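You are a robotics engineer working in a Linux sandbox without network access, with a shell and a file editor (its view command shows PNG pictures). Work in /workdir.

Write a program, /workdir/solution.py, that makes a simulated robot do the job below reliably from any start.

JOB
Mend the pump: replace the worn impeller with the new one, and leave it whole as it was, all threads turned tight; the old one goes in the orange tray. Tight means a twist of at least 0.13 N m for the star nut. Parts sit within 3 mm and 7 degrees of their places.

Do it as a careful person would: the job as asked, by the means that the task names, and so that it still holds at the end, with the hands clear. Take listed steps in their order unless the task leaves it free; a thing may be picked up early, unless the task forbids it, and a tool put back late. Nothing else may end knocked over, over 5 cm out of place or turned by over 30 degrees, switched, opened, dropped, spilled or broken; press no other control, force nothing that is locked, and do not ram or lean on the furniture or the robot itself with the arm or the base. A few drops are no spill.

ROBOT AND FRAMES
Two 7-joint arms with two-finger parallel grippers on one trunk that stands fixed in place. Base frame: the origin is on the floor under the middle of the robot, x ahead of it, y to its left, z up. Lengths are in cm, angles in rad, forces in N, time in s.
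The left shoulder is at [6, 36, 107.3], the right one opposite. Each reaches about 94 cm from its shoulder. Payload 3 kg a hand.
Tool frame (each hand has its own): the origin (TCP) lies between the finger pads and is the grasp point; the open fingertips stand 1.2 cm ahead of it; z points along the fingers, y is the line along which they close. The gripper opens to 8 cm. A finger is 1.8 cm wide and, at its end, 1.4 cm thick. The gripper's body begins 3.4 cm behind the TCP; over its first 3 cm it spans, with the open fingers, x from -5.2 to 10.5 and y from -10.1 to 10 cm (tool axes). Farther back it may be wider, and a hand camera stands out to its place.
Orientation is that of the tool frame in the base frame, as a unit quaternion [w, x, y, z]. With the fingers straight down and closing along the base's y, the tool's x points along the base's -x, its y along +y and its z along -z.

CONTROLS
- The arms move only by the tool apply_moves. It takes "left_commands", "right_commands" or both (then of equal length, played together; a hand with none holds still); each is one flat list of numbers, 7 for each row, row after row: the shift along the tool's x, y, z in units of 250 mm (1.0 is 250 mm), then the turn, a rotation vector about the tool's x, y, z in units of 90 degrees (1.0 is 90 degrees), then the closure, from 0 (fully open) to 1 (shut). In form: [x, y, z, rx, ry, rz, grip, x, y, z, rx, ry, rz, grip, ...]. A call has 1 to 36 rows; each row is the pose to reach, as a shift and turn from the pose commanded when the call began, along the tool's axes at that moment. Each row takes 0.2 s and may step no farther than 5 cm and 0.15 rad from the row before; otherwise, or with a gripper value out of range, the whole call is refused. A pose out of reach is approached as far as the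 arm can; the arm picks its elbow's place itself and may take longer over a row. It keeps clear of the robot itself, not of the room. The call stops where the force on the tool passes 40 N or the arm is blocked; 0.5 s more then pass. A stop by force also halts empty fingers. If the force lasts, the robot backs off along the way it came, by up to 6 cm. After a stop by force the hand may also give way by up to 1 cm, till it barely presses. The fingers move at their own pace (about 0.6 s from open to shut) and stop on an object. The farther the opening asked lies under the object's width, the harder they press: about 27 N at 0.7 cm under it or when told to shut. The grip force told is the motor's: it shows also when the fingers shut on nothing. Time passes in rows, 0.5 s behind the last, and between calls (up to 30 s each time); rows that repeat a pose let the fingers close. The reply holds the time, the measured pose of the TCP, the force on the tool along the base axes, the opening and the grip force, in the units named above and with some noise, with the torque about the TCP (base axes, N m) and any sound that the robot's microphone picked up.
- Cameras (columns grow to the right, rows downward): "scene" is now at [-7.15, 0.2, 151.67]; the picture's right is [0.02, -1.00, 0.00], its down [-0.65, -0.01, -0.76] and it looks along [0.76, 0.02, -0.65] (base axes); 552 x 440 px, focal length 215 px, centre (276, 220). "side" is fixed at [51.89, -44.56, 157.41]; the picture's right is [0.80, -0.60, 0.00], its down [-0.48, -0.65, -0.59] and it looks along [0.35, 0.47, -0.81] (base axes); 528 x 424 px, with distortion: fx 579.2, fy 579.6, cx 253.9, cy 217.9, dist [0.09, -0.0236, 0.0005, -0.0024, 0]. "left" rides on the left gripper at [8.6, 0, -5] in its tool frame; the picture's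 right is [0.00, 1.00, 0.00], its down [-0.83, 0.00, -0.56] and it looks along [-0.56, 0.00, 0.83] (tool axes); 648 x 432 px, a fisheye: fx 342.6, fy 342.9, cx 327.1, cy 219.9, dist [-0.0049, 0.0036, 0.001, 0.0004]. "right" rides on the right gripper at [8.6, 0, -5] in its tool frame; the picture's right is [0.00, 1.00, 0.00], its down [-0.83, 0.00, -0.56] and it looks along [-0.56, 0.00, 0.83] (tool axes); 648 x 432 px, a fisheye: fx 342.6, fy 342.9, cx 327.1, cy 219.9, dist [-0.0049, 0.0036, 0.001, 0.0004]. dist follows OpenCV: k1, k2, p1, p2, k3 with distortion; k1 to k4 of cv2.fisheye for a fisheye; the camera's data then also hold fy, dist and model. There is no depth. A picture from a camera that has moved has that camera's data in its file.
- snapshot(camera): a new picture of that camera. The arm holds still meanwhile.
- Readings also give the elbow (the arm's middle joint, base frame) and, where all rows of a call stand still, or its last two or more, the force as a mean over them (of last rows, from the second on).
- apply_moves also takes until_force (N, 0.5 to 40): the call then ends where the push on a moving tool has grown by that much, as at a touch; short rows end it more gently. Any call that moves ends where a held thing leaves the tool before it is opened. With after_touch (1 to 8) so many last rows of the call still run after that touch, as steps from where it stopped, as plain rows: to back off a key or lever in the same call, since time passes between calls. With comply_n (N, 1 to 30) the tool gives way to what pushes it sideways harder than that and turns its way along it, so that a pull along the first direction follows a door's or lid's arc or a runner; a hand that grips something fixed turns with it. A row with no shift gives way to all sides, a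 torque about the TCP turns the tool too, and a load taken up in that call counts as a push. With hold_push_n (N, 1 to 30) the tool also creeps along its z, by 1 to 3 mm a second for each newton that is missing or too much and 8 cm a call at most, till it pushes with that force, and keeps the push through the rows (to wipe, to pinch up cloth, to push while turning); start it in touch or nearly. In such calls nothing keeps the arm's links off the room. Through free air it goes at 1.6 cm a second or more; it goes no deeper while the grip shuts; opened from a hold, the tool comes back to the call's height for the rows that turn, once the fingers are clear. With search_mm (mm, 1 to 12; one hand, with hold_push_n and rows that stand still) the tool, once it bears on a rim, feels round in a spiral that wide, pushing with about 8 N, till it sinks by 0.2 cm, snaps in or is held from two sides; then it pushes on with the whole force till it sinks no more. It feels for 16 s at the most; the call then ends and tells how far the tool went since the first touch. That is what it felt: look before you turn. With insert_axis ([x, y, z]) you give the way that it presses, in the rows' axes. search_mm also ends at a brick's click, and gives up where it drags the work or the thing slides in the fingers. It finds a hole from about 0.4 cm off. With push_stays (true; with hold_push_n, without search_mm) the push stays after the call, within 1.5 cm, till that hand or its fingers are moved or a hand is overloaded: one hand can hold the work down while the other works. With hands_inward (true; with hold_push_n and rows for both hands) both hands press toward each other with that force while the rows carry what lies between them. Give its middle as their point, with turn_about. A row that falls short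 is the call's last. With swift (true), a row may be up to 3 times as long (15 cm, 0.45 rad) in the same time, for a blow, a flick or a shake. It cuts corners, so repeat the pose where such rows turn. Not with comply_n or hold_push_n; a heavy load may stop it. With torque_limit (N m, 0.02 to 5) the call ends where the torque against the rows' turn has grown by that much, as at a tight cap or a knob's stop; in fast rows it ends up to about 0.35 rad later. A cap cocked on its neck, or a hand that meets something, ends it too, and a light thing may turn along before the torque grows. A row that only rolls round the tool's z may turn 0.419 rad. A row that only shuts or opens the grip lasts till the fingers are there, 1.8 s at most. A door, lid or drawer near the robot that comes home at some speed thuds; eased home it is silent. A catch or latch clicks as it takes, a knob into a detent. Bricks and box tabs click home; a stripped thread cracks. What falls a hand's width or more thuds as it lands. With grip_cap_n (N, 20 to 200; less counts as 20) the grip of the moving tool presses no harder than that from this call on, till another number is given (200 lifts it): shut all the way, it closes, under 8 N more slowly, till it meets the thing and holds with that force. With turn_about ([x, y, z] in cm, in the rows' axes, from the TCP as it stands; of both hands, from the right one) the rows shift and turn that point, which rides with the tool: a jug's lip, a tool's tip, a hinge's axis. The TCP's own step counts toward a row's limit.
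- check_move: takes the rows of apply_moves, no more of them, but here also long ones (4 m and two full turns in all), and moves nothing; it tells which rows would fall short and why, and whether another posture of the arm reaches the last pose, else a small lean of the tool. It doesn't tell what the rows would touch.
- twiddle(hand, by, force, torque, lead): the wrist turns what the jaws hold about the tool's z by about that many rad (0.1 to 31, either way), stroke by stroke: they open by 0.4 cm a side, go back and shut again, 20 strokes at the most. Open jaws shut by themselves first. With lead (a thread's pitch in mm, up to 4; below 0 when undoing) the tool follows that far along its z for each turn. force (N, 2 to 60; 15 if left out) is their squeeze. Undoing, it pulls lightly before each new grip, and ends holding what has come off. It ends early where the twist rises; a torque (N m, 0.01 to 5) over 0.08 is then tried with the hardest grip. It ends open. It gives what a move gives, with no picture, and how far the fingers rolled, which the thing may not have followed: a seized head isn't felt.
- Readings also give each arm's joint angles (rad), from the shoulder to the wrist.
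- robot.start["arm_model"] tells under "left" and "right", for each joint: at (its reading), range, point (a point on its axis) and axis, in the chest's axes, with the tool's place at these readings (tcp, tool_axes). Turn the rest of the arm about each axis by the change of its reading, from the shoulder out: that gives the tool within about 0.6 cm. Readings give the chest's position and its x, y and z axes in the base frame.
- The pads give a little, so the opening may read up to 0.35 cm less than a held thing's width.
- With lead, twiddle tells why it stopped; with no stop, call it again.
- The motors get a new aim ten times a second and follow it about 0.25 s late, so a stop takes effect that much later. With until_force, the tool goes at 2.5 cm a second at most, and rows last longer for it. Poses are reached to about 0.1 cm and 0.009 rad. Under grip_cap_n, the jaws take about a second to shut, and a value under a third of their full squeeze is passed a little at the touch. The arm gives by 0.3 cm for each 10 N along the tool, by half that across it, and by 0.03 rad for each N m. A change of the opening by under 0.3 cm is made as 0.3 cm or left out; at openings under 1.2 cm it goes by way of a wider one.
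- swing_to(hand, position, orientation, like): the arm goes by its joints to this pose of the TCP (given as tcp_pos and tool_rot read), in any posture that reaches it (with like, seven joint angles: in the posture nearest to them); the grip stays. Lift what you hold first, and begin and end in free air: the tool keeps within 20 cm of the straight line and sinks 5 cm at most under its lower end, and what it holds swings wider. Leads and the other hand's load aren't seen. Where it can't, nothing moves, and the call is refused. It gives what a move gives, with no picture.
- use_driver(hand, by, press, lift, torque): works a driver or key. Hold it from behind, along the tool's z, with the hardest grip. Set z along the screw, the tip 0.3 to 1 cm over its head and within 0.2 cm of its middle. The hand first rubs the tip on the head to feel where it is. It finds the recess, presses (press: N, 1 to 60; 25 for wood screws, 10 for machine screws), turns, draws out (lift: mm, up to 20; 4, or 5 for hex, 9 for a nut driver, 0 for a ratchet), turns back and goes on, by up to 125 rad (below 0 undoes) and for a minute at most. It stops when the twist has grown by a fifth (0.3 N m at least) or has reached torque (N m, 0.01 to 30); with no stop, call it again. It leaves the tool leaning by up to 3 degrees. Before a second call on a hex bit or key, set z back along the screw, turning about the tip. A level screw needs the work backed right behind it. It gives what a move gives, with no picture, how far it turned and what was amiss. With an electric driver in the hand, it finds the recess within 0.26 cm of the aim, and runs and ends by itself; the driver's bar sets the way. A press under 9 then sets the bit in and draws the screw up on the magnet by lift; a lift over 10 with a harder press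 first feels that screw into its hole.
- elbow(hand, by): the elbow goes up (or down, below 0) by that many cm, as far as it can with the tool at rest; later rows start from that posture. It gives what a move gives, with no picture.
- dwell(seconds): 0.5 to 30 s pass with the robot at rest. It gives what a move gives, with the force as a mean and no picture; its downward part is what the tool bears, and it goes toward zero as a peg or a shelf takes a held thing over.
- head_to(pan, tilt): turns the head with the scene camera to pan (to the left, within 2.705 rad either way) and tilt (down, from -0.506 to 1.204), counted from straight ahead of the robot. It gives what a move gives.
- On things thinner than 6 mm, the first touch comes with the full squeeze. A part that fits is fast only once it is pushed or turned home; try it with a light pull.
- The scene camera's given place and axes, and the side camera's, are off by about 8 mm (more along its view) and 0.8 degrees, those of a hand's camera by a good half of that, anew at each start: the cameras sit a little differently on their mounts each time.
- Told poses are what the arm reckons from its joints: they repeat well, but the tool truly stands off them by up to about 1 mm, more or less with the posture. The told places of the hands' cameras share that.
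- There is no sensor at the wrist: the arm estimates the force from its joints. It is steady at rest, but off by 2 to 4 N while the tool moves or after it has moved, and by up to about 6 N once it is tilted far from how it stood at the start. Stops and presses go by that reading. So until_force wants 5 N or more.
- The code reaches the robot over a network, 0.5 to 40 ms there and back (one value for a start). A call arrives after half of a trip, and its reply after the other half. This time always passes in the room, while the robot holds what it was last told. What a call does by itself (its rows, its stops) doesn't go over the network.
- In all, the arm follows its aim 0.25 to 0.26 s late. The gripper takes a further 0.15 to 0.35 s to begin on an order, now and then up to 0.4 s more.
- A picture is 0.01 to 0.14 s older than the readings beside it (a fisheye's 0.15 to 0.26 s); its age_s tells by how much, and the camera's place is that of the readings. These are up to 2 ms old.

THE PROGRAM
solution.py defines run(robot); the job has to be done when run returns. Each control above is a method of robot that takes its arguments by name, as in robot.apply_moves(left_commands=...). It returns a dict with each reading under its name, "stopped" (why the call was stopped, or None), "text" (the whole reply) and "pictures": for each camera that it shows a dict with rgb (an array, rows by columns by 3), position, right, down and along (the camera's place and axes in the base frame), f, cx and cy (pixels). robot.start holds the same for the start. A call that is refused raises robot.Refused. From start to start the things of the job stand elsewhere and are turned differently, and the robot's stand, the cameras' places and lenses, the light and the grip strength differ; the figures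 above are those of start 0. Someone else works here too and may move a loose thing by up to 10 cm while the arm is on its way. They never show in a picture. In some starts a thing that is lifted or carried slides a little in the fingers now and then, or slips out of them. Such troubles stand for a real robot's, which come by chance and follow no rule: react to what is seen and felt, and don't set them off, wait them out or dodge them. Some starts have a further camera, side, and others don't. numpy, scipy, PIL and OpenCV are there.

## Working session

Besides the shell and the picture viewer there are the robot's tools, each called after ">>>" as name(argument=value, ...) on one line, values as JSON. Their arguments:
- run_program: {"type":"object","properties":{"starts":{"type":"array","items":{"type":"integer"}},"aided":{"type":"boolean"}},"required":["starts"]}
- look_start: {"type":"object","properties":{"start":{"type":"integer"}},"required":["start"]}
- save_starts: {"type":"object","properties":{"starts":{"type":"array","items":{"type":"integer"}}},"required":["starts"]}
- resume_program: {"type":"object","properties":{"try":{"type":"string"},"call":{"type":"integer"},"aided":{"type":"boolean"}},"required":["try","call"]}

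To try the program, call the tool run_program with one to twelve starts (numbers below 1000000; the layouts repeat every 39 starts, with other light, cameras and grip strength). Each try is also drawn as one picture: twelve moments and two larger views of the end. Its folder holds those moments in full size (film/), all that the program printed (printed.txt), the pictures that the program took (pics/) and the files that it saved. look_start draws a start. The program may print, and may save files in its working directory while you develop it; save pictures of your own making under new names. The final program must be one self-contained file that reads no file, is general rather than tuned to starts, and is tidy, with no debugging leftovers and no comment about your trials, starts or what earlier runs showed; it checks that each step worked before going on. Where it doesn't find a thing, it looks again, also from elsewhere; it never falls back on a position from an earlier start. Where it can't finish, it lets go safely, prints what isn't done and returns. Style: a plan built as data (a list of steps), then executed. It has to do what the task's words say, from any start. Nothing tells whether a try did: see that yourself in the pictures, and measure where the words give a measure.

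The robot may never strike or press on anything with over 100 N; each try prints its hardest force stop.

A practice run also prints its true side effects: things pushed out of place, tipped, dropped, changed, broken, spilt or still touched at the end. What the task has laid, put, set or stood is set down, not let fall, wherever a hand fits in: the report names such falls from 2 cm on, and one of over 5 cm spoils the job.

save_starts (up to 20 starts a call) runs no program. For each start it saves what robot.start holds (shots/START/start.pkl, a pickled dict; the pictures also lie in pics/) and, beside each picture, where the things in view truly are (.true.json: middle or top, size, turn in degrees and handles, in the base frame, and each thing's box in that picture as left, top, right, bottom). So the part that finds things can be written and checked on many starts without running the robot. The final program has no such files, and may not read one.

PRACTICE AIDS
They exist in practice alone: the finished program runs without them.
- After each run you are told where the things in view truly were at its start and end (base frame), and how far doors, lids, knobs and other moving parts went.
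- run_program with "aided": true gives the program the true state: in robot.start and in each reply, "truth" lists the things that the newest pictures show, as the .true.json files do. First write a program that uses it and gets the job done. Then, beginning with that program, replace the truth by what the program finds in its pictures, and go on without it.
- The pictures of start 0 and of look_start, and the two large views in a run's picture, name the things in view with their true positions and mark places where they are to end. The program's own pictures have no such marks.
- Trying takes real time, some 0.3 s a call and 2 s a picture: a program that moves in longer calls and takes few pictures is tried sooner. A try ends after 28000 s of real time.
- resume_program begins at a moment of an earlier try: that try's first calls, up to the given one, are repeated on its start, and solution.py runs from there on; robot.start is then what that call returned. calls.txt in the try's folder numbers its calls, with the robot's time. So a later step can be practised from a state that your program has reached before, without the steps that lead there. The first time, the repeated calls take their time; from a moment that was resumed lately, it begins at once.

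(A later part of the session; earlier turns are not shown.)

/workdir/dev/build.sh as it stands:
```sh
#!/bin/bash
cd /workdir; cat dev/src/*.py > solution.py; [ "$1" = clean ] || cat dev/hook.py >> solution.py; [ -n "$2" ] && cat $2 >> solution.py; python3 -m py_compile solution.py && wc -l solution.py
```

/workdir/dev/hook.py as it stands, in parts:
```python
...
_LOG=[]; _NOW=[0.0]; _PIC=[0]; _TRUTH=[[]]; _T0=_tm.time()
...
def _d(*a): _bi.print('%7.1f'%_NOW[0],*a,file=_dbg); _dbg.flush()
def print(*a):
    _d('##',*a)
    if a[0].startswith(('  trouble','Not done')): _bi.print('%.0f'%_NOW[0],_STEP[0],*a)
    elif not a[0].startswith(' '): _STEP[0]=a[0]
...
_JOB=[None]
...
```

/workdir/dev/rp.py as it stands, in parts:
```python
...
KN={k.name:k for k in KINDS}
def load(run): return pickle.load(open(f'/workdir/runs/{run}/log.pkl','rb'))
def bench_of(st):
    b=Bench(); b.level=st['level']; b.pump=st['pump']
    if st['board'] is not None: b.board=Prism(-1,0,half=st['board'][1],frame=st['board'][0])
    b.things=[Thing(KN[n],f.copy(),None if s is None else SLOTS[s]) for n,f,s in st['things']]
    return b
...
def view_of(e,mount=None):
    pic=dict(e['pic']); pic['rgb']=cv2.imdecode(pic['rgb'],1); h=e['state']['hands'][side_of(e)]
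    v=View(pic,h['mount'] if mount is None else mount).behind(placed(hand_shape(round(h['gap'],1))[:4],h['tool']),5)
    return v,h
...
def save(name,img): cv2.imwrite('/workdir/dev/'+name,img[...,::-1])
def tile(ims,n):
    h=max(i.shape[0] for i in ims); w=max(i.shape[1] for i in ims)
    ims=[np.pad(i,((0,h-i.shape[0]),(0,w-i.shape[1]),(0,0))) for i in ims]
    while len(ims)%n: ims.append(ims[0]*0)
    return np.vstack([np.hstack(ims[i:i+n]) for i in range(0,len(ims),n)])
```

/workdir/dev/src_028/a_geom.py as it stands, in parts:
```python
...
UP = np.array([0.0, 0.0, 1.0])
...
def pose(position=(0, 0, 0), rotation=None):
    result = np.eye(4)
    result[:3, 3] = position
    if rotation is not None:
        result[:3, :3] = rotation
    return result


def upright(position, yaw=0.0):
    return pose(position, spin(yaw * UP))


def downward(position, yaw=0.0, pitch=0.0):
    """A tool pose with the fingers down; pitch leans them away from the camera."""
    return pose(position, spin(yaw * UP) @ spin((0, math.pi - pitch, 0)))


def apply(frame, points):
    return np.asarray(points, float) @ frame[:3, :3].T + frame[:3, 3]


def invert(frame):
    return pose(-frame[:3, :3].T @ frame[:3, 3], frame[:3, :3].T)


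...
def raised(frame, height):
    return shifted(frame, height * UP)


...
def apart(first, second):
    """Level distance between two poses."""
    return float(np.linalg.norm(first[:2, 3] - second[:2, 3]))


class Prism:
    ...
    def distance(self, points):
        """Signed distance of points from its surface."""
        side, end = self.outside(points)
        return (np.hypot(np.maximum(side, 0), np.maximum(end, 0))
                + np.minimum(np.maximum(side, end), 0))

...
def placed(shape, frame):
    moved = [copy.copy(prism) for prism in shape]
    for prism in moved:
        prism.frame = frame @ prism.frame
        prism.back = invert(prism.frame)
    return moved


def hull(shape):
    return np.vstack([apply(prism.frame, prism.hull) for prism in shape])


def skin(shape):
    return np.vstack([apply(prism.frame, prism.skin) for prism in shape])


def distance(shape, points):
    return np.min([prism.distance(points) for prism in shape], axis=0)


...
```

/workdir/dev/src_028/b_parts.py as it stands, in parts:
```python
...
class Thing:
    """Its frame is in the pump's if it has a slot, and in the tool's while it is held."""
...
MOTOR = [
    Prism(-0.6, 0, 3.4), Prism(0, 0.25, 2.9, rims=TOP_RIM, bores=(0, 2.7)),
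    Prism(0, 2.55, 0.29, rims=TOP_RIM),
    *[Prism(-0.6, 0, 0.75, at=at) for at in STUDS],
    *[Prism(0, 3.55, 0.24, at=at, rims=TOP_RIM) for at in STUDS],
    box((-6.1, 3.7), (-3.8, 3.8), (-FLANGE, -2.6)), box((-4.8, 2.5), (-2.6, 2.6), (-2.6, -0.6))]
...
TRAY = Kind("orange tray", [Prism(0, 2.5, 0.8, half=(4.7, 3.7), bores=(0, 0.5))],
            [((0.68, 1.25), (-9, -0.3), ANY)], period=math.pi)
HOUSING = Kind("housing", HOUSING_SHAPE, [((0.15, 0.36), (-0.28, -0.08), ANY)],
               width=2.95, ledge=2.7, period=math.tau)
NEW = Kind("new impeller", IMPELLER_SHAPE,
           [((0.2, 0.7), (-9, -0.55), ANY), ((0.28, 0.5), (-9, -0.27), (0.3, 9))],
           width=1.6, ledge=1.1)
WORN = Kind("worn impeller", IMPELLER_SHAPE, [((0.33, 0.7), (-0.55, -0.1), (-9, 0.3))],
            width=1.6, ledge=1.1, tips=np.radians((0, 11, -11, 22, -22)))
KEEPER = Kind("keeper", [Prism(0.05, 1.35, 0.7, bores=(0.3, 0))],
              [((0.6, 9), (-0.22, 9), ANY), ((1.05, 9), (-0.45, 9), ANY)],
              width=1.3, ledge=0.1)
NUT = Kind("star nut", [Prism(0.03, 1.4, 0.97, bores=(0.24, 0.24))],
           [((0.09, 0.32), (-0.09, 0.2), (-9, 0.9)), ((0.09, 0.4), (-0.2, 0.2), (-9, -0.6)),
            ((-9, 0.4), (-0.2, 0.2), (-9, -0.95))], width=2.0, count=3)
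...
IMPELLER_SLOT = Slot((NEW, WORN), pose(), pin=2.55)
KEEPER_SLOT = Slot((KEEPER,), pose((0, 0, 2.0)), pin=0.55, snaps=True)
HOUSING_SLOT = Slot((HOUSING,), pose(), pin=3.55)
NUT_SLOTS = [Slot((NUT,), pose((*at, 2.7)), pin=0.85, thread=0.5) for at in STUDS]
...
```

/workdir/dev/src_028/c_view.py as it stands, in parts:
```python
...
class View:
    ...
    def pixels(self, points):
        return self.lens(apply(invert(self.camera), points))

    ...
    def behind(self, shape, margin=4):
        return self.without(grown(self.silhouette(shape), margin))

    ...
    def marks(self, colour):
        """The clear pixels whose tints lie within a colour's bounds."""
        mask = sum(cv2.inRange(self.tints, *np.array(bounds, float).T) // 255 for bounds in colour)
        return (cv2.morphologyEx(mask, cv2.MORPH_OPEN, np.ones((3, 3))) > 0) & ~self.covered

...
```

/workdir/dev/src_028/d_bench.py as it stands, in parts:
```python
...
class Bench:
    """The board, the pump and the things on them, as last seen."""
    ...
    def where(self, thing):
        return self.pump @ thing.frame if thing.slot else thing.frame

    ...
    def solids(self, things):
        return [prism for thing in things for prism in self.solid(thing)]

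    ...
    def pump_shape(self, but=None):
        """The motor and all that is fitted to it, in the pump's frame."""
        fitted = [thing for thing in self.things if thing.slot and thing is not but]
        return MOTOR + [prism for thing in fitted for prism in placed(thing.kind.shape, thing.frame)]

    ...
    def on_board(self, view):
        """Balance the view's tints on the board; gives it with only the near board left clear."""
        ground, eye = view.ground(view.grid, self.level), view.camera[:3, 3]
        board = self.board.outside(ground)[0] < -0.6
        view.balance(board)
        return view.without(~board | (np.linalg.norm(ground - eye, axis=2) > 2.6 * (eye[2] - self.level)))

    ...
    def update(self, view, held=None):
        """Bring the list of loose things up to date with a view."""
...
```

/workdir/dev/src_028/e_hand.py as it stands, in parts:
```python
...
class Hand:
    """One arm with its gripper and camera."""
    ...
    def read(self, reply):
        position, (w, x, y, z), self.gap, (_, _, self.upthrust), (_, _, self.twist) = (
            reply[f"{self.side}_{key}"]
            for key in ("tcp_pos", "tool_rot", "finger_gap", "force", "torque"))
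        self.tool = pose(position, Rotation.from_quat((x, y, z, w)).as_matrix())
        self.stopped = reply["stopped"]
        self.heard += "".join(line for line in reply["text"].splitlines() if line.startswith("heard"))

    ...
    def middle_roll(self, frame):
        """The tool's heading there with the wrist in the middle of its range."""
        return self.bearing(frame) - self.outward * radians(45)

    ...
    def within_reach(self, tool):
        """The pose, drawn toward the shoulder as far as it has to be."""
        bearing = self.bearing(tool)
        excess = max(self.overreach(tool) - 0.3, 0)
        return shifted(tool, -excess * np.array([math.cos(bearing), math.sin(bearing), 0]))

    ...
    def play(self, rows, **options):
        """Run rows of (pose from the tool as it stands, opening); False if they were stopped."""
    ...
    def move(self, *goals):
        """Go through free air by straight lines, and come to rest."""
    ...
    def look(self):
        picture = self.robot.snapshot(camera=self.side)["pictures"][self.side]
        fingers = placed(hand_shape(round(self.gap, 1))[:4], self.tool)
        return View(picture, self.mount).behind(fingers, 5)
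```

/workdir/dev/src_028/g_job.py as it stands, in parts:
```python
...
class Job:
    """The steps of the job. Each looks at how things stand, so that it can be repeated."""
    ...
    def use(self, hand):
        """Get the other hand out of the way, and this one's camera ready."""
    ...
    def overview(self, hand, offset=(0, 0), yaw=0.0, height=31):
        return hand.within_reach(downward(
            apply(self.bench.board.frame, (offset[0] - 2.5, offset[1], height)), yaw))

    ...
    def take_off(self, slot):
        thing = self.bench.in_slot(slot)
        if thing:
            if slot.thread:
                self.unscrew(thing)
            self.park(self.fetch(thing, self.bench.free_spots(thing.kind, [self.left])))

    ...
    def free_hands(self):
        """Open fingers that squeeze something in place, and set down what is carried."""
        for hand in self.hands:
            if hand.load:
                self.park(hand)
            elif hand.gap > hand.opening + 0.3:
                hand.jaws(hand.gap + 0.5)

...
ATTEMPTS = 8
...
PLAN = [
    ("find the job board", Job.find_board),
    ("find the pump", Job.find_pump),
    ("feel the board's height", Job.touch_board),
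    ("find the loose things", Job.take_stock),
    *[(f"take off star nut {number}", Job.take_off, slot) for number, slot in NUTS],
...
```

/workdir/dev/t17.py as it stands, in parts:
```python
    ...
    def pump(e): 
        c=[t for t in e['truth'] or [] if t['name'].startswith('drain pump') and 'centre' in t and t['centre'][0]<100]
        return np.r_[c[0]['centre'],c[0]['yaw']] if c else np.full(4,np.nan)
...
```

View /workdir/dev/v.png

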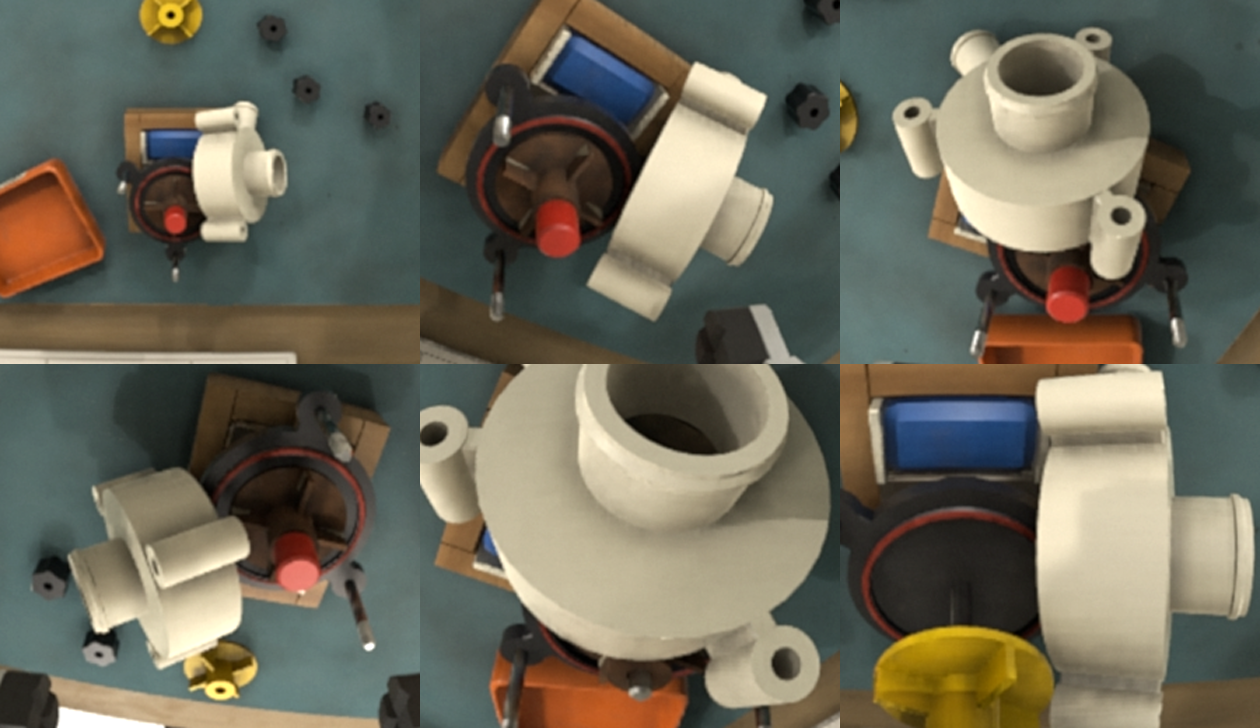

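```bash
cd /workdir; sed -i 's/    if who==.fit_standing.: who=f.f_back.f_code.co_name/    while who in ("fit_standing","<genexpr>","best","<listcomp>"): f=f.f_back; who=f.f_code.co_name/' dev/hook.py; grep -n "genexpr" dev/hook.py
python3 - <<'E'
import pickle
L=pickle.load(open('/workdir/runs/019_start133/log.pkl','rb'))['log']
for e in L[233:240]:
    print(e['name'],e['t'],[t for t in e['truth'] if 'keeper' in t['name']])
print([ (t['name'],t.get('centre'),t.get('size')) for t in L[236]['truth']])
E
cat > dev/x3.py <<'E'


# staged drops over the pump
_rng=np.random.default_rng(5); _ARM=[False]; _DROPPED=[None]
_follow=Hand.follow
def _f(self,path,**o):
    if _ARM[0] and self.load and not o:
        b=_JOB[0].bench; k=self.load.kind; pts=skin(placed(b.pump_shape(),b.pump))[:,:2]; tree=KDTree(pts)
        near=[i for i,t in enumerate(path) if i and apart(t,path[i-1])>0.3 and tree.query(hull(placed(k.shape,t@self.load.frame))[:,:2])[0].min()<0.15]
        if near:
            i=max(int(_rng.choice(near))-2,0); _ARM[0]=False; _DROPPED[0]=k
            if i>14: _follow(self,path[:i-14]); path=path[i-14:]; i=14
            path=(path+[path[-1]]*6)[:i+6]
            self.play([(invert(self.tool)@t,0 if j<i else k.width+0.7) for j,t in enumerate(path)])
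    return _follow(self,path,**o)
Hand.follow=_f
_TN={NUT:'star nut',HOUSING:'pump housing',KEEPER:'impeller keeper',NEW:'new impeller',WORN:'worn impeller'}
def _ring(job,hand,p):
    roll=hand.middle_roll(pose(p))
    return [hand.within_reach(downward((*p[:2],job.bench.level+15),roll+radians(t))@pose((3,0,0))) for t in (135,45,-45,-135)]
def _record(job,kind):
    b,hand=job.bench,job.left
    for h in job.hands: h.move(raised(h.tool,max(b.level+16-h.tool[2,3],0)))
    job.use(hand); n0=len(_LOG); seen={}
    for tool in [job.overview(hand)]+_ring(job,hand,b.pump[:3,3]):
        hand.opening=8; hand.move(tool); b.update(hand.look(),kind)
        for t in _TRUTH[0]:
            if t['name']==_TN[kind] and not any(o.kind is kind and np.linalg.norm(b.where(o)[:2,3]-t['centre'][:2])<1.2 for o in b.things): seen=t
    if seen:
        for tool in _ring(job,hand,np.array(seen['centre']))[::-1]: hand.move(tool); b.update(hand.look(),kind)
        b.things.append(Thing(kind,upright(np.array(seen['centre'])-hull(kind.shape)[:,2].max()/2*UP,radians(seen['yaw']+90))))
        rel=(np.array(seen['centre'])-b.pump[:3,3]).round(1).tolist()
        _bi.print(kind.name[:4],rel,seen['tilt'],end='; ')
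    else: _bi.print(kind.name[:4],'gone',end='; ')
    _LOG[n0]['drop']=(kind.name,seen,len(_LOG))
    return seen and seen['tilt']<4 and seen['centre'][2]<b.level+hull(kind.shape)[:,2].max()/2+0.5
def _armed(job,step,*a):
    fetch=Job.fetch
    def f(self,thing,targets):
        h=fetch(self,thing,targets); _ARM[0]=True; return h
    Job.fetch=f; _DROPPED[0]=None
    try: step(job,*a)
    except Trouble as e: _d('trouble',e); _DROPPED[0] or _bi.print('(%s)'%str(e)[:30],end=' ')
    finally: Job.fetch=fetch; _ARM[0]=False
    try:
        job.free_hands()
        return _DROPPED[0] and _record(job,_DROPPED[0])
    except Trouble as e: _bi.print('(%s)'%str(e)[:30],end=' ')
def _drops(job):
    global _rng
    _rng=np.random.default_rng(int(abs(job.robot.start['left_tcp_pos'][0])*100))
    for slot in NUT_SLOTS: _armed(job,Job.take_off,slot)
    try: job.take_off(HOUSING_SLOT)
    except Trouble as e: _bi.print('(%s)'%e); return
    ok=_armed(job,Job.take_off,KEEPER_SLOT)
    if ok: _armed(job,Job.put_on,KEEPER_SLOT)
    _armed(job,Job.discard)
    _armed(job,Job.put_on,IMPELLER_SLOT)
    Bench.refit_pump=lambda self,view: None
    if _armed(job,Job.put_on,HOUSING_SLOT): _armed(job,Job.put_on,HOUSING_SLOT)
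PLAN[:]=PLAN[:4]+[('drops',_drops)]; ATTEMPTS=1
E
dev/build.sh dev dev/x3.py
```

```text
48:    while who in ("fit_standing","<genexpr>","best","<listcomp>"): f=f.f_back; who=f.f_code.co_name
apply_moves 548.8 [{'name': 'impeller keeper', 'centre': [55.4, 20.5, 75.1], 'size': [1.4, 1.4, 1.4], 'yaw': -83.0, 'tilt': 140, 'foot_top_z': [73.9, 76.2]}]
apply_moves 551.1 [{'name': 'impeller keeper', 'centre': [70.1, 22.5, 0.7], 'size': [1.4, 1.4, 1.4], 'yaw': -109.0, 'tilt': 0, 'foot_top_z': [0.0, 1.4]}]
apply_moves 551.9 [{'name': 'impeller keeper', 'centre': [70.1, 22.5, 0.7], 'size': [1.4, 1.4, 1.4], 'yaw': -109.0, 'tilt': 0, 'foot_top_z': [0.0, 1.4]}]
snapshot 551.9 []
apply_moves 554.8 []
snapshot 554.8 []
apply_moves 559.3 []
[('new impeller', [77.0, 11.0, 80.7], [4.4, 4.4, 2.0]), ('pump housing', [75.6, 29.2, 77.4], [8.2, 10.6, 4.7]), ('star nut', [82.1, 21.7, 75.8], [2.1, 2.0, 1.4]), ('star nut', [70.1, 21.8, 75.8], [2.1, 2.0, 1.4]), ('star nut', [76.0, 21.7, 75.8], [2.1, 2.0, 1.4]), ('worn impeller', [80.0, -6.2, 76.5], [4.4, 4.4, 2.0]), ('pump scrap', None, [10.4, 8.4]), ('drain pump motor', [77.1, 11.0, 79.2], [8.4, 9.8, 8.2]), ('pump job board', [74.5, 11.0, 75.5], [66.0, 30.0, 3.1]), ('orange tray', [81.5, -8.5, 76.3], [11.0, 9.0, 2.5]), ('drain pump leaflet', [106.4, 1.8, 87.3], [42.0, 19.3, 26.5])]
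1672 solution.py
```

>>> run_program(starts=[1,3,25,39,41,42,44,46,49,50,51,56], aided=true)

```text
start 1: the program ran to its end; ended at 544 s after 210 calls; force stops 0; side effects: pump knob2 on the floor; picture: runs/029_start1/film.png
truly, at the start (base frame, cm): new impeller middle [67.6, -1.9, 76.1], turned 120.0 degrees; pump housing middle [76.5, 16.0, 82.0], turned -90.0 degrees; impeller keeper middle [77.0, 16.0, 82.4], turned -90.0 degrees; star nut middle [81.2, 16.0, 83.1], turned -90.0 degrees; star nut middle [74.6, 19.4, 83.1], turned -90.0 degrees; star nut middle [74.6, 12.5, 83.1], turned -90.0 degrees; pump scrap top [83.2, 3.1, 75.5], turned -97.0 degrees; drain pump motor middle [77.1, 16.0, 79.2], turned -90.0 degrees
truly, at the end (base frame, cm): new impeller middle [67.6, -1.9, 76.1], turned 120.0 degrees; pump housing middle [76.5, 16.0, 82.0], turned -90.0 degrees; impeller keeper middle [77.0, 16.0, 82.4], turned -90.0 degrees; star nut middle [93.1, 32.1, 75.0], turned -176.0 degrees; star nut middle [74.5, 19.4, 83.6], turned -63.0 degrees; star nut middle [52.6, 13.2, 0.7], turned 108.0 degrees; pump scrap top [83.2, 3.1, 75.5], turned -97.0 degrees
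star [-24.3, -2.8, -79.1] 180; star [-24.2, -2.8, -79.0] 180; star [-24.3, -2.8, -79.0] 180; (the housing does not come off)
end t=544 real=1039 cpu=37 rss=203

start 3: the program ran to its end; ended at 558 s after 213 calls; force stops 0; side effects: none; picture: runs/029_start3/film.png
truly, at the start (base frame, cm): new impeller middle [68.7, 10.6, 76.1], turned -138.0 degrees; pump housing middle [81.5, 11.0, 82.0], turned -90.0 degrees; impeller keeper middle [82.0, 11.0, 82.4], turned -90.0 degrees; star nut middle [86.2, 11.0, 83.1], turned -90.0 degrees; star nut middle [79.6, 14.4, 83.1], turned -90.0 degrees; star nut middle [79.6, 7.5, 83.1], turned -90.0 degrees; pump scrap top [85.8, -1.5, 75.5], turned -67.0 degrees
truly, at the end (base frame, cm): new impeller middle [68.6, 10.6, 76.1], turned -136.0 degrees; pump housing middle [81.5, 11.0, 82.0], turned -90.0 degrees; impeller keeper middle [82.0, 11.0, 82.4], turned -90.0 degrees; star nut middle [86.2, 11.0, 83.6], turned -63.0 degrees; star nut middle [79.6, 14.4, 83.6], turned -35.0 degrees; star nut middle [71.7, 11.4, 76.1], turned -26.0 degrees; pump scrap top [85.8, -1.5, 75.5], turned -67.0 degrees
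star [-10.3, 0.5, -3.7] 90; star [-2.5, 3.5, 3.8] 0; star [-2.5, 3.5, 3.8] 0; (the housing does not come off)
end t=558 real=1071 cpu=40 rss=192

start 25: the program ran to its end; ended at 557 s after 208 calls; force stops 0; side effects: none; picture: runs/029_start25/film.png
truly, at the start (base frame, cm): new impeller middle [69.8, -6.1, 76.1], turned 142.0 degrees; pump housing middle [81.5, 11.0, 82.0], turned -90.0 degrees; star nut middle [86.2, 11.0, 83.1], turned -90.0 degrees; star nut middle [79.6, 14.4, 83.1], turned -90.0 degrees; star nut middle [79.6, 7.5, 83.1], turned -90.0 degrees; pump scrap top [86.5, -8.5, 75.5], turned -90.0 degrees; drain pump motor middle [82.1, 11.0, 79.2], turned -90.0 degrees; pump job board middle [79.5, 11.0, 75.5], turned -90.0 degrees; orange tray middle [86.5, -8.5, 76.3], turned -90.0 degrees
truly, at the end (base frame, cm): new impeller middle [69.8, -6.2, 76.1], turned 142.0 degrees; pump housing middle [81.5, 10.9, 82.0], turned -90.0 degrees; impeller keeper middle [82.0, 10.9, 82.4], turned -90.0 degrees; star nut middle [83.5, 13.2, 83.1], turned 179.0 degrees; star nut middle [79.6, 14.4, 83.6], turned -71.0 degrees; star nut middle [74.1, 5.5, 76.1], turned -63.0 degrees; pump scrap top [86.5, -8.6, 75.5], turned -90.0 degrees
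star [-7.7, -5.3, -3.6] 90; star [-2.4, 3.4, 3.9] 0; star [1.6, 2.3, 3.4] 180; (the fingers met something above the housing)
end t=557 real=1135 cpu=52 rss=206

start 39: the program ran to its end; ended at 561 s after 213 calls; force stops 0; side effects: none; picture: runs/029_start39/film.png
truly, at the start (base frame, cm): new impeller middle [79.4, 12.8, 76.1], turned -102.0 degrees; pump housing middle [76.5, 1.0, 82.0], turned -90.0 degrees; impeller keeper middle [77.0, 1.0, 82.4], turned -90.0 degrees; star nut middle [81.2, 1.0, 83.1], turned -90.0 degrees; star nut middle [74.6, 4.4, 83.1], turned -90.0 degrees; star nut middle [74.6, -2.4, 83.1], turned -90.0 degrees; pump scrap top [81.5, -18.5, 75.5], turned -90.0 degrees; drain pump motor middle [77.1, 1.0, 79.2], turned -90.0 degrees; pump job board middle [74.5, 1.0, 75.5], turned -90.0 degrees
truly, at the end (base frame, cm): new impeller middle [79.4, 12.8, 76.1], turned -102.0 degrees; pump housing middle [76.5, 1.0, 82.0], turned -89.0 degrees; impeller keeper middle [77.0, 1.0, 82.4], turned -89.0 degrees; star nut middle [79.6, 6.9, 75.8], turned -57.0 degrees; star nut middle [74.5, 4.5, 83.6], turned -8.0 degrees; star nut middle [82.9, -6.9, 75.8], turned 32.0 degrees; pump scrap top [81.5, -18.5, 75.5], turned -90.0 degrees
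star [5.9, -7.9, -3.9] 180; star [-2.4, 3.4, 3.9] 0; star [-2.5, 3.4, 3.9] 0; (the housing does not come off)
end t=561 real=1068 cpu=45 rss=206

start 41: the program ran to its end; ended at 825 s after 352 calls; force stops 0; side effects: pump knob2 on the floor; picture: runs/029_start41/film.png
truly, at the start (base frame, cm): new impeller middle [67.3, -1.2, 76.1], turned -179.0 degrees; pump housing middle [76.5, 11.0, 82.0], turned -90.0 degrees; star nut middle [81.2, 11.0, 83.1], turned -90.0 degrees; star nut middle [74.6, 14.4, 83.1], turned -90.0 degrees; star nut middle [74.6, 7.5, 83.1], turned -90.0 degrees; pump scrap top [81.7, -4.3, 75.5], turned -55.0 degrees; drain pump motor middle [77.1, 11.0, 79.2], turned -90.0 degrees; pump job board middle [74.5, 11.0, 75.5], turned -90.0 degrees; orange tray middle [81.7, -4.3, 76.3], turned -55.0 degrees
truly, at the end (base frame, cm): new impeller middle [72.3, 4.8, 76.1], turned -174.0 degrees; pump housing middle [73.9, 14.7, 81.6], turned -80.0 degrees; impeller keeper middle [65.4, 18.2, 75.8], turned 125.0 degrees; star nut middle [78.9, 25.8, 75.8], turned -40.0 degrees; star nut middle [65.9, 25.1, 76.1], turned -29.0 degrees; star nut middle [20.6, 20.4, 1.0], turned -23.0 degrees; worn impeller middle [77.0, 10.9, 80.7], turned -89.0 degrees; pump scrap top [81.7, -4.3, 75.5], turned -55.0 degrees
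star [-2.5, 0.6, 3.4] 0; star [-2.4, 3.4, 3.9] 0; star [4.1, -0.0, 3.9] 0; keep [-11.7, 7.2, -3.9] 180; worn [-0.0, 0.1, 1.0] 0; new  [-4.7, -6.1, -3.6] 0; hous [-3.1, 3.8, 1.9] 24; end t=825 real=1635 cpu=76 rss=205

start 42: the program ran to its end; ended at 554 s after 214 calls; force stops 0; side effects: none; picture: runs/029_start42/film.png
truly, at the start (base frame, cm): new impeller middle [68.7, 10.6, 76.1], turned -138.0 degrees; pump housing middle [81.5, 11.0, 82.0], turned -90.0 degrees; star nut middle [86.2, 11.0, 83.1], turned -90.0 degrees; star nut middle [79.6, 14.4, 83.1], turned -90.0 degrees; star nut middle [79.6, 7.6, 83.1], turned -90.0 degrees; pump scrap top [85.8, -1.5, 75.5], turned -67.0 degrees; orange tray middle [85.8, -1.5, 76.3], turned -67.0 degrees; drain pump motor middle [82.1, 11.0, 79.2], turned -90.0 degrees; pump job board middle [79.5, 11.0, 75.5], turned -90.0 degrees
truly, at the end (base frame, cm): new impeller middle [68.7, 10.6, 76.1], turned -138.0 degrees; pump housing middle [81.5, 11.0, 82.0], turned -90.0 degrees; impeller keeper middle [82.0, 11.1, 82.4], turned -90.0 degrees; star nut middle [83.4, 13.2, 83.1], turned -172.0 degrees; star nut middle [79.5, 14.5, 83.6], turned -28.0 degrees; star nut middle [79.4, 6.1, 76.1], turned 101.0 degrees; pump scrap top [85.8, -1.5, 75.5], turned -67.0 degrees
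star [-2.5, -4.9, -3.6] 90; star [-2.3, 3.4, 3.9] 0; star [1.4, 2.3, 3.4] 0; (the housing does not come off)
end t=554 real=1075 cpu=39 rss=193

start 44: the program ran to its end; ended at 548 s after 206 calls; force stops 0; side effects: none; picture: runs/029_start44/film.png
truly, at the start (base frame, cm): new impeller middle [68.6, 12.3, 76.1], turned -88.0 degrees; pump housing middle [81.5, 21.0, 82.0], turned -90.0 degrees; star nut middle [86.2, 21.0, 83.1], turned -90.0 degrees; star nut middle [79.6, 24.4, 83.1], turned -90.0 degrees; star nut middle [79.6, 17.6, 83.1], turned -90.0 degrees; pump scrap top [87.3, 6.3, 75.5], turned -127.0 degrees
truly, at the end (base frame, cm): new impeller middle [68.6, 12.3, 76.1], turned -88.0 degrees; pump housing middle [81.6, 21.0, 82.0], turned -90.0 degrees; impeller keeper middle [82.0, 21.0, 82.4], turned -90.0 degrees; star nut middle [84.5, 22.9, 83.1], turned -17.0 degrees; star nut middle [79.6, 24.4, 83.6], turned -22.0 degrees; star nut middle [76.0, 48.1, 76.1], turned -107.0 degrees; pump scrap top [87.3, 6.3, 75.5], turned -128.0 degrees
star [-6.1, 27.2, -3.7] 90; star [-2.5, 3.5, 3.8] 0; star [-2.5, 3.5, 3.8] 0; (the fingers met something above the housing)
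end t=548 real=1001 cpu=43 rss=206

start 46: the program ran to its end; ended at 389 s after 154 calls; force stops 0; side effects: none; picture: runs/029_start46/film.png
truly, at the start (base frame, cm): new impeller middle [71.2, 2.3, 76.1], turned 99.0 degrees; pump housing middle [76.5, 11.0, 82.0], turned -90.0 degrees; star nut middle [81.2, 11.0, 83.1], turned -90.0 degrees; star nut middle [74.6, 14.4, 83.1], turned -90.0 degrees; star nut middle [74.6, 7.6, 83.1], turned -90.0 degrees; pump scrap top [81.5, -8.5, 75.5], turned -90.0 degrees; drain pump motor middle [77.1, 11.0, 79.2], turned -90.0 degrees; pump job board middle [74.5, 11.0, 75.5], turned -90.0 degrees
truly, at the end (base frame, cm): new impeller middle [71.2, 2.3, 76.1], turned 99.0 degrees; pump housing middle [76.5, 11.0, 82.0], turned -89.0 degrees; impeller keeper middle [77.0, 11.0, 82.4], turned -89.0 degrees; star nut middle [81.2, 11.0, 83.6], turned -5.0 degrees; star nut middle [74.6, 14.4, 83.1], turned -89.0 degrees; star nut middle [61.7, 19.3, 75.8], turned -9.0 degrees; pump scrap top [81.5, -8.5, 75.5], turned -90.0 degrees
star [-3.0, 0.3, 3.7] 90; (there is no room to turn the n) star [4.2, -0.1, 3.9] 0; (the housing does not come off)
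end t=389 real=771 cpu=38 rss=207

start 49: the program ran to its end; ended at 546 s after 211 calls; force stops 0; side effects: none; picture: runs/029_start49/film.png
truly, at the start (base frame, cm): new impeller middle [63.1, 4.9, 76.1], turned 41.0 degrees; pump housing middle [76.5, 11.0, 82.0], turned -90.0 degrees; impeller keeper middle [77.0, 11.0, 82.4], turned -90.0 degrees; star nut middle [81.2, 11.0, 83.1], turned -90.0 degrees; star nut middle [74.6, 14.4, 83.1], turned -90.0 degrees; star nut middle [74.6, 7.5, 83.1], turned -90.0 degrees; pump scrap top [83.1, -3.4, 75.5], turned 141.0 degrees; orange tray middle [83.1, -3.4, 76.3], turned 141.0 degrees; drain pump motor middle [77.1, 11.0, 79.2], turned -90.0 degrees; pump job board middle [74.5, 11.0, 75.5], turned -90.0 degrees
truly, at the end (base frame, cm): new impeller middle [63.1, 4.9, 76.1], turned 41.0 degrees; pump housing middle [76.6, 11.0, 82.0], turned -89.0 degrees; impeller keeper middle [77.0, 11.0, 82.4], turned -90.0 degrees; star nut middle [86.6, 13.2, 76.1], turned 174.0 degrees; star nut middle [74.6, 14.4, 83.6], turned -20.0 degrees; star nut middle [54.9, 16.0, 75.0], turned -60.0 degrees; pump scrap top [83.1, -3.4, 75.5], turned 141.0 degrees
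star [-22.1, 5.1, -4.7] 90; star [-2.4, 3.4, 3.9] 0; star [-22.1, 5.1, -4.7] 90; (the housing does not come off)
end t=546 real=992 cpu=42 rss=205

start 50: the program ran to its end; ended at 734 s after 321 calls; force stops 0; side effects: none; picture: runs/029_start50/film.png
truly, at the start (base frame, cm): new impeller middle [73.4, 17.1, 76.1], turned 110.0 degrees; pump housing middle [76.5, 6.0, 82.0], turned -90.0 degrees; star nut middle [81.2, 6.0, 83.1], turned -90.0 degrees; star nut middle [74.6, 9.4, 83.1], turned -90.0 degrees; star nut middle [74.6, 2.5, 83.1], turned -90.0 degrees; pump scrap top [81.5, -13.5, 75.5], turned -90.0 degrees; orange tray middle [81.5, -13.5, 76.3], turned -90.0 degrees; drain pump motor middle [77.1, 6.0, 79.2], turned -90.0 degrees; pump job board middle [74.5, 6.0, 75.5], turned -90.0 degrees
truly, at the end (base frame, cm): new impeller middle [73.4, 17.1, 76.1], turned 110.0 degrees; pump housing middle [74.8, 10.7, 80.8], turned -82.0 degrees; impeller keeper middle [74.3, 8.4, 80.4], turned -86.0 degrees; star nut middle [96.6, 5.6, 74.7], turned 173.0 degrees; star nut middle [81.7, 16.7, 75.8], turned -65.0 degrees; star nut middle [73.0, 14.0, 76.1], turned -137.0 degrees; worn impeller middle [77.0, 5.9, 80.7], turned -87.0 degrees; pump scrap top [81.5, -13.5, 75.5], turned -90.0 degrees
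star [-4.9, 0.2, 3.0] 0; star [-2.3, 3.5, 3.9] 0; star [19.6, -0.3, -5.0] 0; keep [-2.7, 2.5, 0.7] 0; worn [0.0, 0.0, 1.0] 0; (the fingers met something abov) hous [-2.2, 4.8, 1.1] 65; end t=734 real=1321 cpu=64 rss=204

start 51: the program ran to its end; ended at 553 s after 213 calls; force stops 0; side effects: none; picture: runs/029_start51/film.png
truly, at the start (base frame, cm): new impeller middle [71.5, -1.2, 76.1], turned 100.0 degrees; pump housing middle [81.5, 11.0, 82.0], turned -90.0 degrees; star nut middle [86.2, 11.0, 83.1], turned -90.0 degrees; star nut middle [79.6, 14.4, 83.1], turned -90.0 degrees; star nut middle [79.6, 7.5, 83.1], turned -90.0 degrees; pump scrap top [87.1, -4.4, 75.5], turned 10.0 degrees
truly, at the end (base frame, cm): new impeller middle [71.4, -1.3, 76.1], turned 100.0 degrees; pump housing middle [81.5, 11.0, 82.0], turned -90.0 degrees; impeller keeper middle [82.0, 11.0, 82.4], turned -90.0 degrees; star nut middle [84.5, 12.4, 83.1], turned -34.0 degrees; star nut middle [79.5, 14.4, 83.6], turned -80.0 degrees; star nut middle [79.6, 7.5, 83.6], turned -27.0 degrees; pump scrap top [87.0, -4.5, 75.5], turned 10.0 degrees
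star [-2.3, -3.4, 3.9] 0; star [-2.4, 3.5, 4.0] 0; star [-2.4, -3.4, 3.9] 0; (the housing does not come off)
end t=553 real=1147 cpu=42 rss=205

start 56: the program ran to its end; ended at 558 s after 213 calls; force stops 0; side effects: none; picture: runs/029_start56/film.png
truly, at the start (base frame, cm): new impeller middle [69.7, -8.3, 76.1], turned -131.0 degrees; pump housing middle [81.5, 11.0, 82.0], turned -90.0 degrees; impeller keeper middle [82.0, 11.0, 82.4], turned -90.0 degrees; star nut middle [86.2, 11.0, 83.1], turned -90.0 degrees; star nut middle [79.6, 14.4, 83.1], turned -90.0 degrees; star nut middle [79.6, 7.5, 83.1], turned -90.0 degrees; pump scrap top [87.7, 0.6, 75.5], turned -3.0 degrees; drain pump motor middle [82.1, 11.0, 79.2], turned -90.0 degrees; orange tray middle [87.7, 0.6, 76.3], turned -3.0 degrees; pump job board middle [79.5, 11.0, 75.5], turned -90.0 degrees
truly, at the end (base frame, cm): new impeller middle [69.7, -8.3, 76.1], turned -131.0 degrees; pump housing middle [81.6, 11.0, 82.0], turned -89.0 degrees; impeller keeper middle [82.0, 11.0, 82.4], turned -89.0 degrees; star nut middle [86.2, 11.0, 83.6], turned -38.0 degrees; star nut middle [79.6, 14.4, 83.6], turned -29.0 degrees; star nut middle [77.1, 4.0, 75.8], turned 7.0 degrees; pump scrap top [87.7, 0.6, 75.5], turned -3.0 degrees
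star [-4.9, -7.0, -3.9] 0; star [-2.4, 3.5, 3.9] 0; star [4.1, -0.1, 3.9] 0; (the housing does not come off)
end t=558 real=1071 cpu=39 rss=193
```

```bash
cd /workdir; cat > dev/t35.py <<'E'
exec(open('/workdir/dev/rp.py').read())
S=[]
for r in sorted(glob.glob('/workdir/runs/029_*')):
    run=r.split('/')[-1]; L=load(run)['log']
    for i,e in enumerate(L):
        if 'drop' in e:
            name,seen,end=e['drop']; P=[x for x in L[i:end] if x['name']=='snapshot']
            if seen and len(P)==9: S.append(dict(run=run,name=name,seen=seen,pics=P)); print(len(S)-1,run,name,seen['centre'],seen['tilt'],seen['yaw'])
pickle.dump(S,open('/workdir/dev/drops.pkl','wb'))
E
python3 dev/t35.py
```

```text
0 029_start1 star nut [52.6, 13.2, 0.7] 180 108.0
1 029_start1 star nut [52.6, 13.2, 0.7] 180 108.0
2 029_start1 star nut [52.6, 13.2, 0.7] 180 108.0
3 029_start25 star nut [74.2, 5.6, 76.1] 90 -63.0
4 029_start25 star nut [79.5, 14.4, 83.6] 0 -71.0
5 029_start25 star nut [83.5, 13.2, 83.1] 180 179.0
6 029_start3 star nut [71.7, 11.4, 76.1] 90 -26.0
7 029_start3 star nut [79.6, 14.4, 83.6] 0 -35.0
8 029_start3 star nut [79.6, 14.4, 83.6] 0 -34.0
9 029_start39 star nut [82.9, -6.9, 75.8] 180 32.0
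10 029_start39 star nut [74.6, 4.5, 83.6] 0 -9.0
11 029_start39 star nut [74.6, 4.5, 83.6] 0 -8.0
12 029_start41 star nut [74.5, 11.5, 83.1] 0 -10.0
13 029_start41 star nut [74.6, 14.4, 83.6] 0 -83.0
14 029_start41 star nut [81.2, 10.9, 83.6] 0 -12.0
15 029_start41 keeper [65.4, 18.2, 75.8] 180 125.0
16 029_start41 worn impeller [77.0, 11.0, 80.7] 0 -94.0
17 029_start41 new impeller [72.3, 4.8, 76.1] 0 -174.0
18 029_start41 housing [73.9, 14.7, 81.6] 24 -80.0
19 029_start42 star nut [79.4, 6.1, 76.1] 90 102.0
20 029_start42 star nut [79.6, 14.5, 83.6] 0 -29.0
21 029_start42 star nut [83.4, 13.4, 83.1] 0 -173.0
22 029_start44 star nut [76.0, 48.1, 76.1] 90 -107.0
23 029_start44 star nut [79.6, 24.5, 83.6] 0 -22.0
24 029_start44 star nut [79.6, 24.4, 83.6] 0 -22.0
25 029_start46 star nut [73.9, 11.4, 83.4] 90 -17.0
26 029_start46 star nut [81.2, 11.0, 83.6] 0 -6.0
27 029_start49 star nut [54.9, 16.0, 75.0] 90 -60.0
28 029_start49 star nut [74.6, 14.4, 83.6] 0 -21.0
29 029_start49 star nut [54.9, 16.0, 75.0] 90 -60.0
30 029_start50 star nut [72.0, 6.1, 82.7] 0 5.0
31 029_start50 star nut [74.6, 9.4, 83.6] 0 -22.0
32 029_start50 star nut [96.6, 5.6, 74.7] 0 173.0
33 029_start50 keeper [74.3, 8.4, 80.4] 0 -86.0
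34 029_start50 worn impeller [77.0, 5.9, 80.7] 0 -87.0
35 029_start50 housing [74.8, 10.7, 80.8] 65 -82.0
36 029_start51 star nut [79.6, 7.5, 83.6] 0 -27.0
37 029_start51 star nut [79.5, 14.4, 83.6] 0 -80.0
38 029_start51 star nut [79.6, 7.5, 83.6] 0 -27.0
39 029_start56 star nut [77.1, 4.0, 75.8] 0 7.0
40 029_start56 star nut [79.6, 14.5, 83.6] 0 -30.0
41 029_start56 star nut [86.2, 11.0, 83.6] 0 -38.0
```

```bash
cd /workdir; cat > dev/t36.py <<'E'
exec(open('/workdir/dev/rp.py').read())
S=pickle.load(open('/workdir/dev/drops.pkl','rb')); ims=[]
for k in map(int,sys.argv[1:]):
    s=S[k]; R=70 if s['name']=='housing' else 30
    for e in s['pics'][5:]:
        v,h=view_of(e); c=np.round(v.pixels(np.array(s['seen']['centre']))).astype(int)
        img=np.pad(v.rgb,((R*3,R*3),(R*3,R*3),(0,0)))[c[1]+2*R:c[1]+4*R,c[0]+2*R:c[0]+4*R]
        ims.append(cv2.resize(np.clip(255*(img/200)**0.6,0,255).astype(np.uint8),(150,150),interpolation=cv2.INTER_CUBIC))
save('v.png',tile(ims,8))
E
python3 dev/t36.py 9 39 5 21 3 19 25 30 15 33 6 12
```

```text
(no output)
```

View /workdir/dev/v.png

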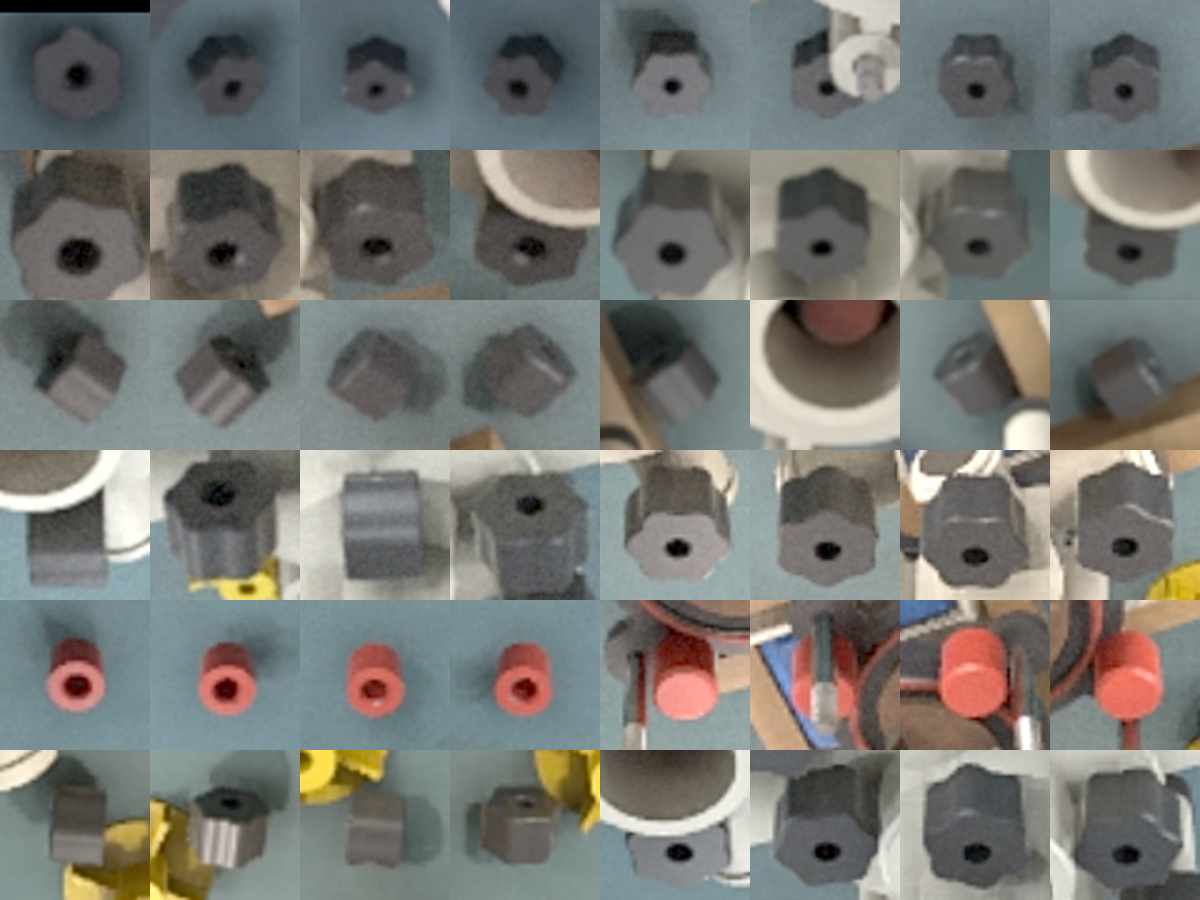

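```bash
cd /workdir; cat > dev/t37.py <<'E'
exec(open('/workdir/dev/rp.py').read())
from scipy.optimize import least_squares
S=pickle.load(open('/workdir/dev/drops.pkl','rb'))
def votes(view, marks, points, radius):
    """How much more of the picture is marked right at each point than round about it."""
    sums = cv2.integral(marks.astype(np.uint8))
    pixels = view.pixels(points)
    reach = (radius * view.focal[0] / np.linalg.norm(points - view.camera[:3, 3], axis=1))[:, None]
    def share(scale):
        (left, top), (right, bottom) = (np.clip(np.round(pixels + side * scale * reach), 0, view.size).astype(int).T for side in (-1, 1))
        return (sums[bottom, right] - sums[top, right] - sums[bottom, left] + sums[top, left]) / (2 * scale * reach[:, 0]) ** 2
    return share(0.7) - share(1.8)
def places(b, views, kind):
    radius = np.ptp(hull(kind.shape), axis=0).min() / 2 + 0.1
    steps = [np.arange(-half, half, 0.5) for half in b.board.half] + [np.arange(0.5, 11, 0.5)]
    points = apply(b.board.frame, np.stack(np.meshgrid(*steps), -1).reshape(-1, 3))
    points = points[distance(placed(MOTOR, b.pump) + b.solids(t for t in b.things if t.kind is not TRAY), points) > 0.3]
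    alike = b.solids(t for t in b.things if t.kind is kind)
    score = np.sort([votes(v, v.behind(alike,1).marks(kind.colour), points, radius) for v in views], axis=0)[-3:].mean(axis=0)
    out=[]
    for _ in range(5):
        i=score.argmax(); out.append((score[i],points[i])); score=score*(np.linalg.norm(points-points[i],axis=1)>2*radius+1)
    return out
def views_of(s,sl):
    b=bench_of(s['pics'][4]['state']); vs=[]
    for e in s['pics'][sl]:
        v,h=view_of(e); b.on_board(v); vs.append(v)
    return b,vs
if __name__=='__main__':
  for k in [3,4,5,6,7,9,12,14,15,16,17,18,19,21,22,25,30,33,34,35,36,39]:
    s=S[k]; b,vs=views_of(s,slice(0,5)); kind=KN[s['name']]; t=time.time()
    P=places(b,vs,kind); c=np.array(s['seen']['centre'])
    print(k,s['name'][:4],s['seen']['tilt'],' '.join('%.2f/%.1f'%(sc,np.linalg.norm(p-c)) for sc,p in P),'%.1fs'%(time.time()-t))
E
python3 dev/t37.py
```

```text
3 star 90 0.58/1.0 0.54/13.0 0.39/8.1 0.36/14.1 0.33/20.4 0.8s
4 star 0 0.61/0.4 0.51/11.0 0.35/10.6 0.34/12.1 0.34/13.0 1.0s
5 star 180 0.61/0.9 0.53/8.2 0.50/3.9 0.37/7.2 0.31/15.5 1.2s
6 star 90 0.63/0.4 0.52/14.7 0.40/18.7 0.39/9.1 0.38/19.2 1.1s
7 star 0 0.63/0.5 0.52/10.6 0.47/10.6 0.41/9.7 0.38/16.0 1.1s
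9 star 180 0.62/1.3 0.41/9.4 0.37/16.7 0.37/13.5 0.36/8.2 1.2s
12 star 0 0.62/0.5 0.42/10.3 0.38/16.4 0.34/9.8 0.34/15.1 1.2s
14 star 0 0.57/0.6 0.47/7.6 0.44/2.7 0.40/13.1 0.32/9.9 1.1s
15 keep 180 0.66/0.3 0.29/14.1 0.28/4.3 0.27/5.0 0.25/7.7 0.8s
16 worn 0 0.49/35.3 0.49/6.9 0.48/7.0 0.47/30.7 0.46/22.4 1.1s
17 new  0 0.53/1.2 0.50/2.5 0.31/5.5 0.25/8.8 0.24/9.7 0.9s
18 hous 24 0.55/2.9 0.48/29.6 0.40/5.3 0.36/3.8 0.33/4.2 0.9s
19 star 90 0.57/1.0 0.41/7.9 0.36/15.5 0.34/3.7 0.34/16.2 0.9s
21 star 0 0.62/0.6 0.44/4.5 0.40/8.2 0.39/9.9 0.33/17.1 1.0s
22 star 90 0.63/1.2 0.45/41.1 0.43/35.1 0.43/30.5 0.41/28.8 0.9s
25 star 90 0.67/0.6 0.46/10.6 0.35/11.2 0.32/14.4 0.30/13.6 1.2s
30 star 0 0.56/0.4 0.37/10.7 0.34/17.4 0.33/3.0 0.33/11.6 1.1s
33 keep 0 0.60/0.6 0.37/3.3 0.31/2.0 0.28/5.1 0.25/5.0 1.1s
34 worn 0 0.49/25.2 0.49/23.5 0.47/6.6 0.45/32.7 0.45/6.8 1.1s
35 hous 65 0.58/2.3 0.56/28.8 0.43/4.0 0.36/5.7 0.32/21.6 1.0s
36 star 0 0.58/0.4 0.40/10.1 0.36/3.5 0.34/14.8 0.34/14.9 1.2s
39 star 0 0.57/1.2 0.44/11.1 0.40/19.2 0.35/18.0 0.34/19.0 1.1s
```

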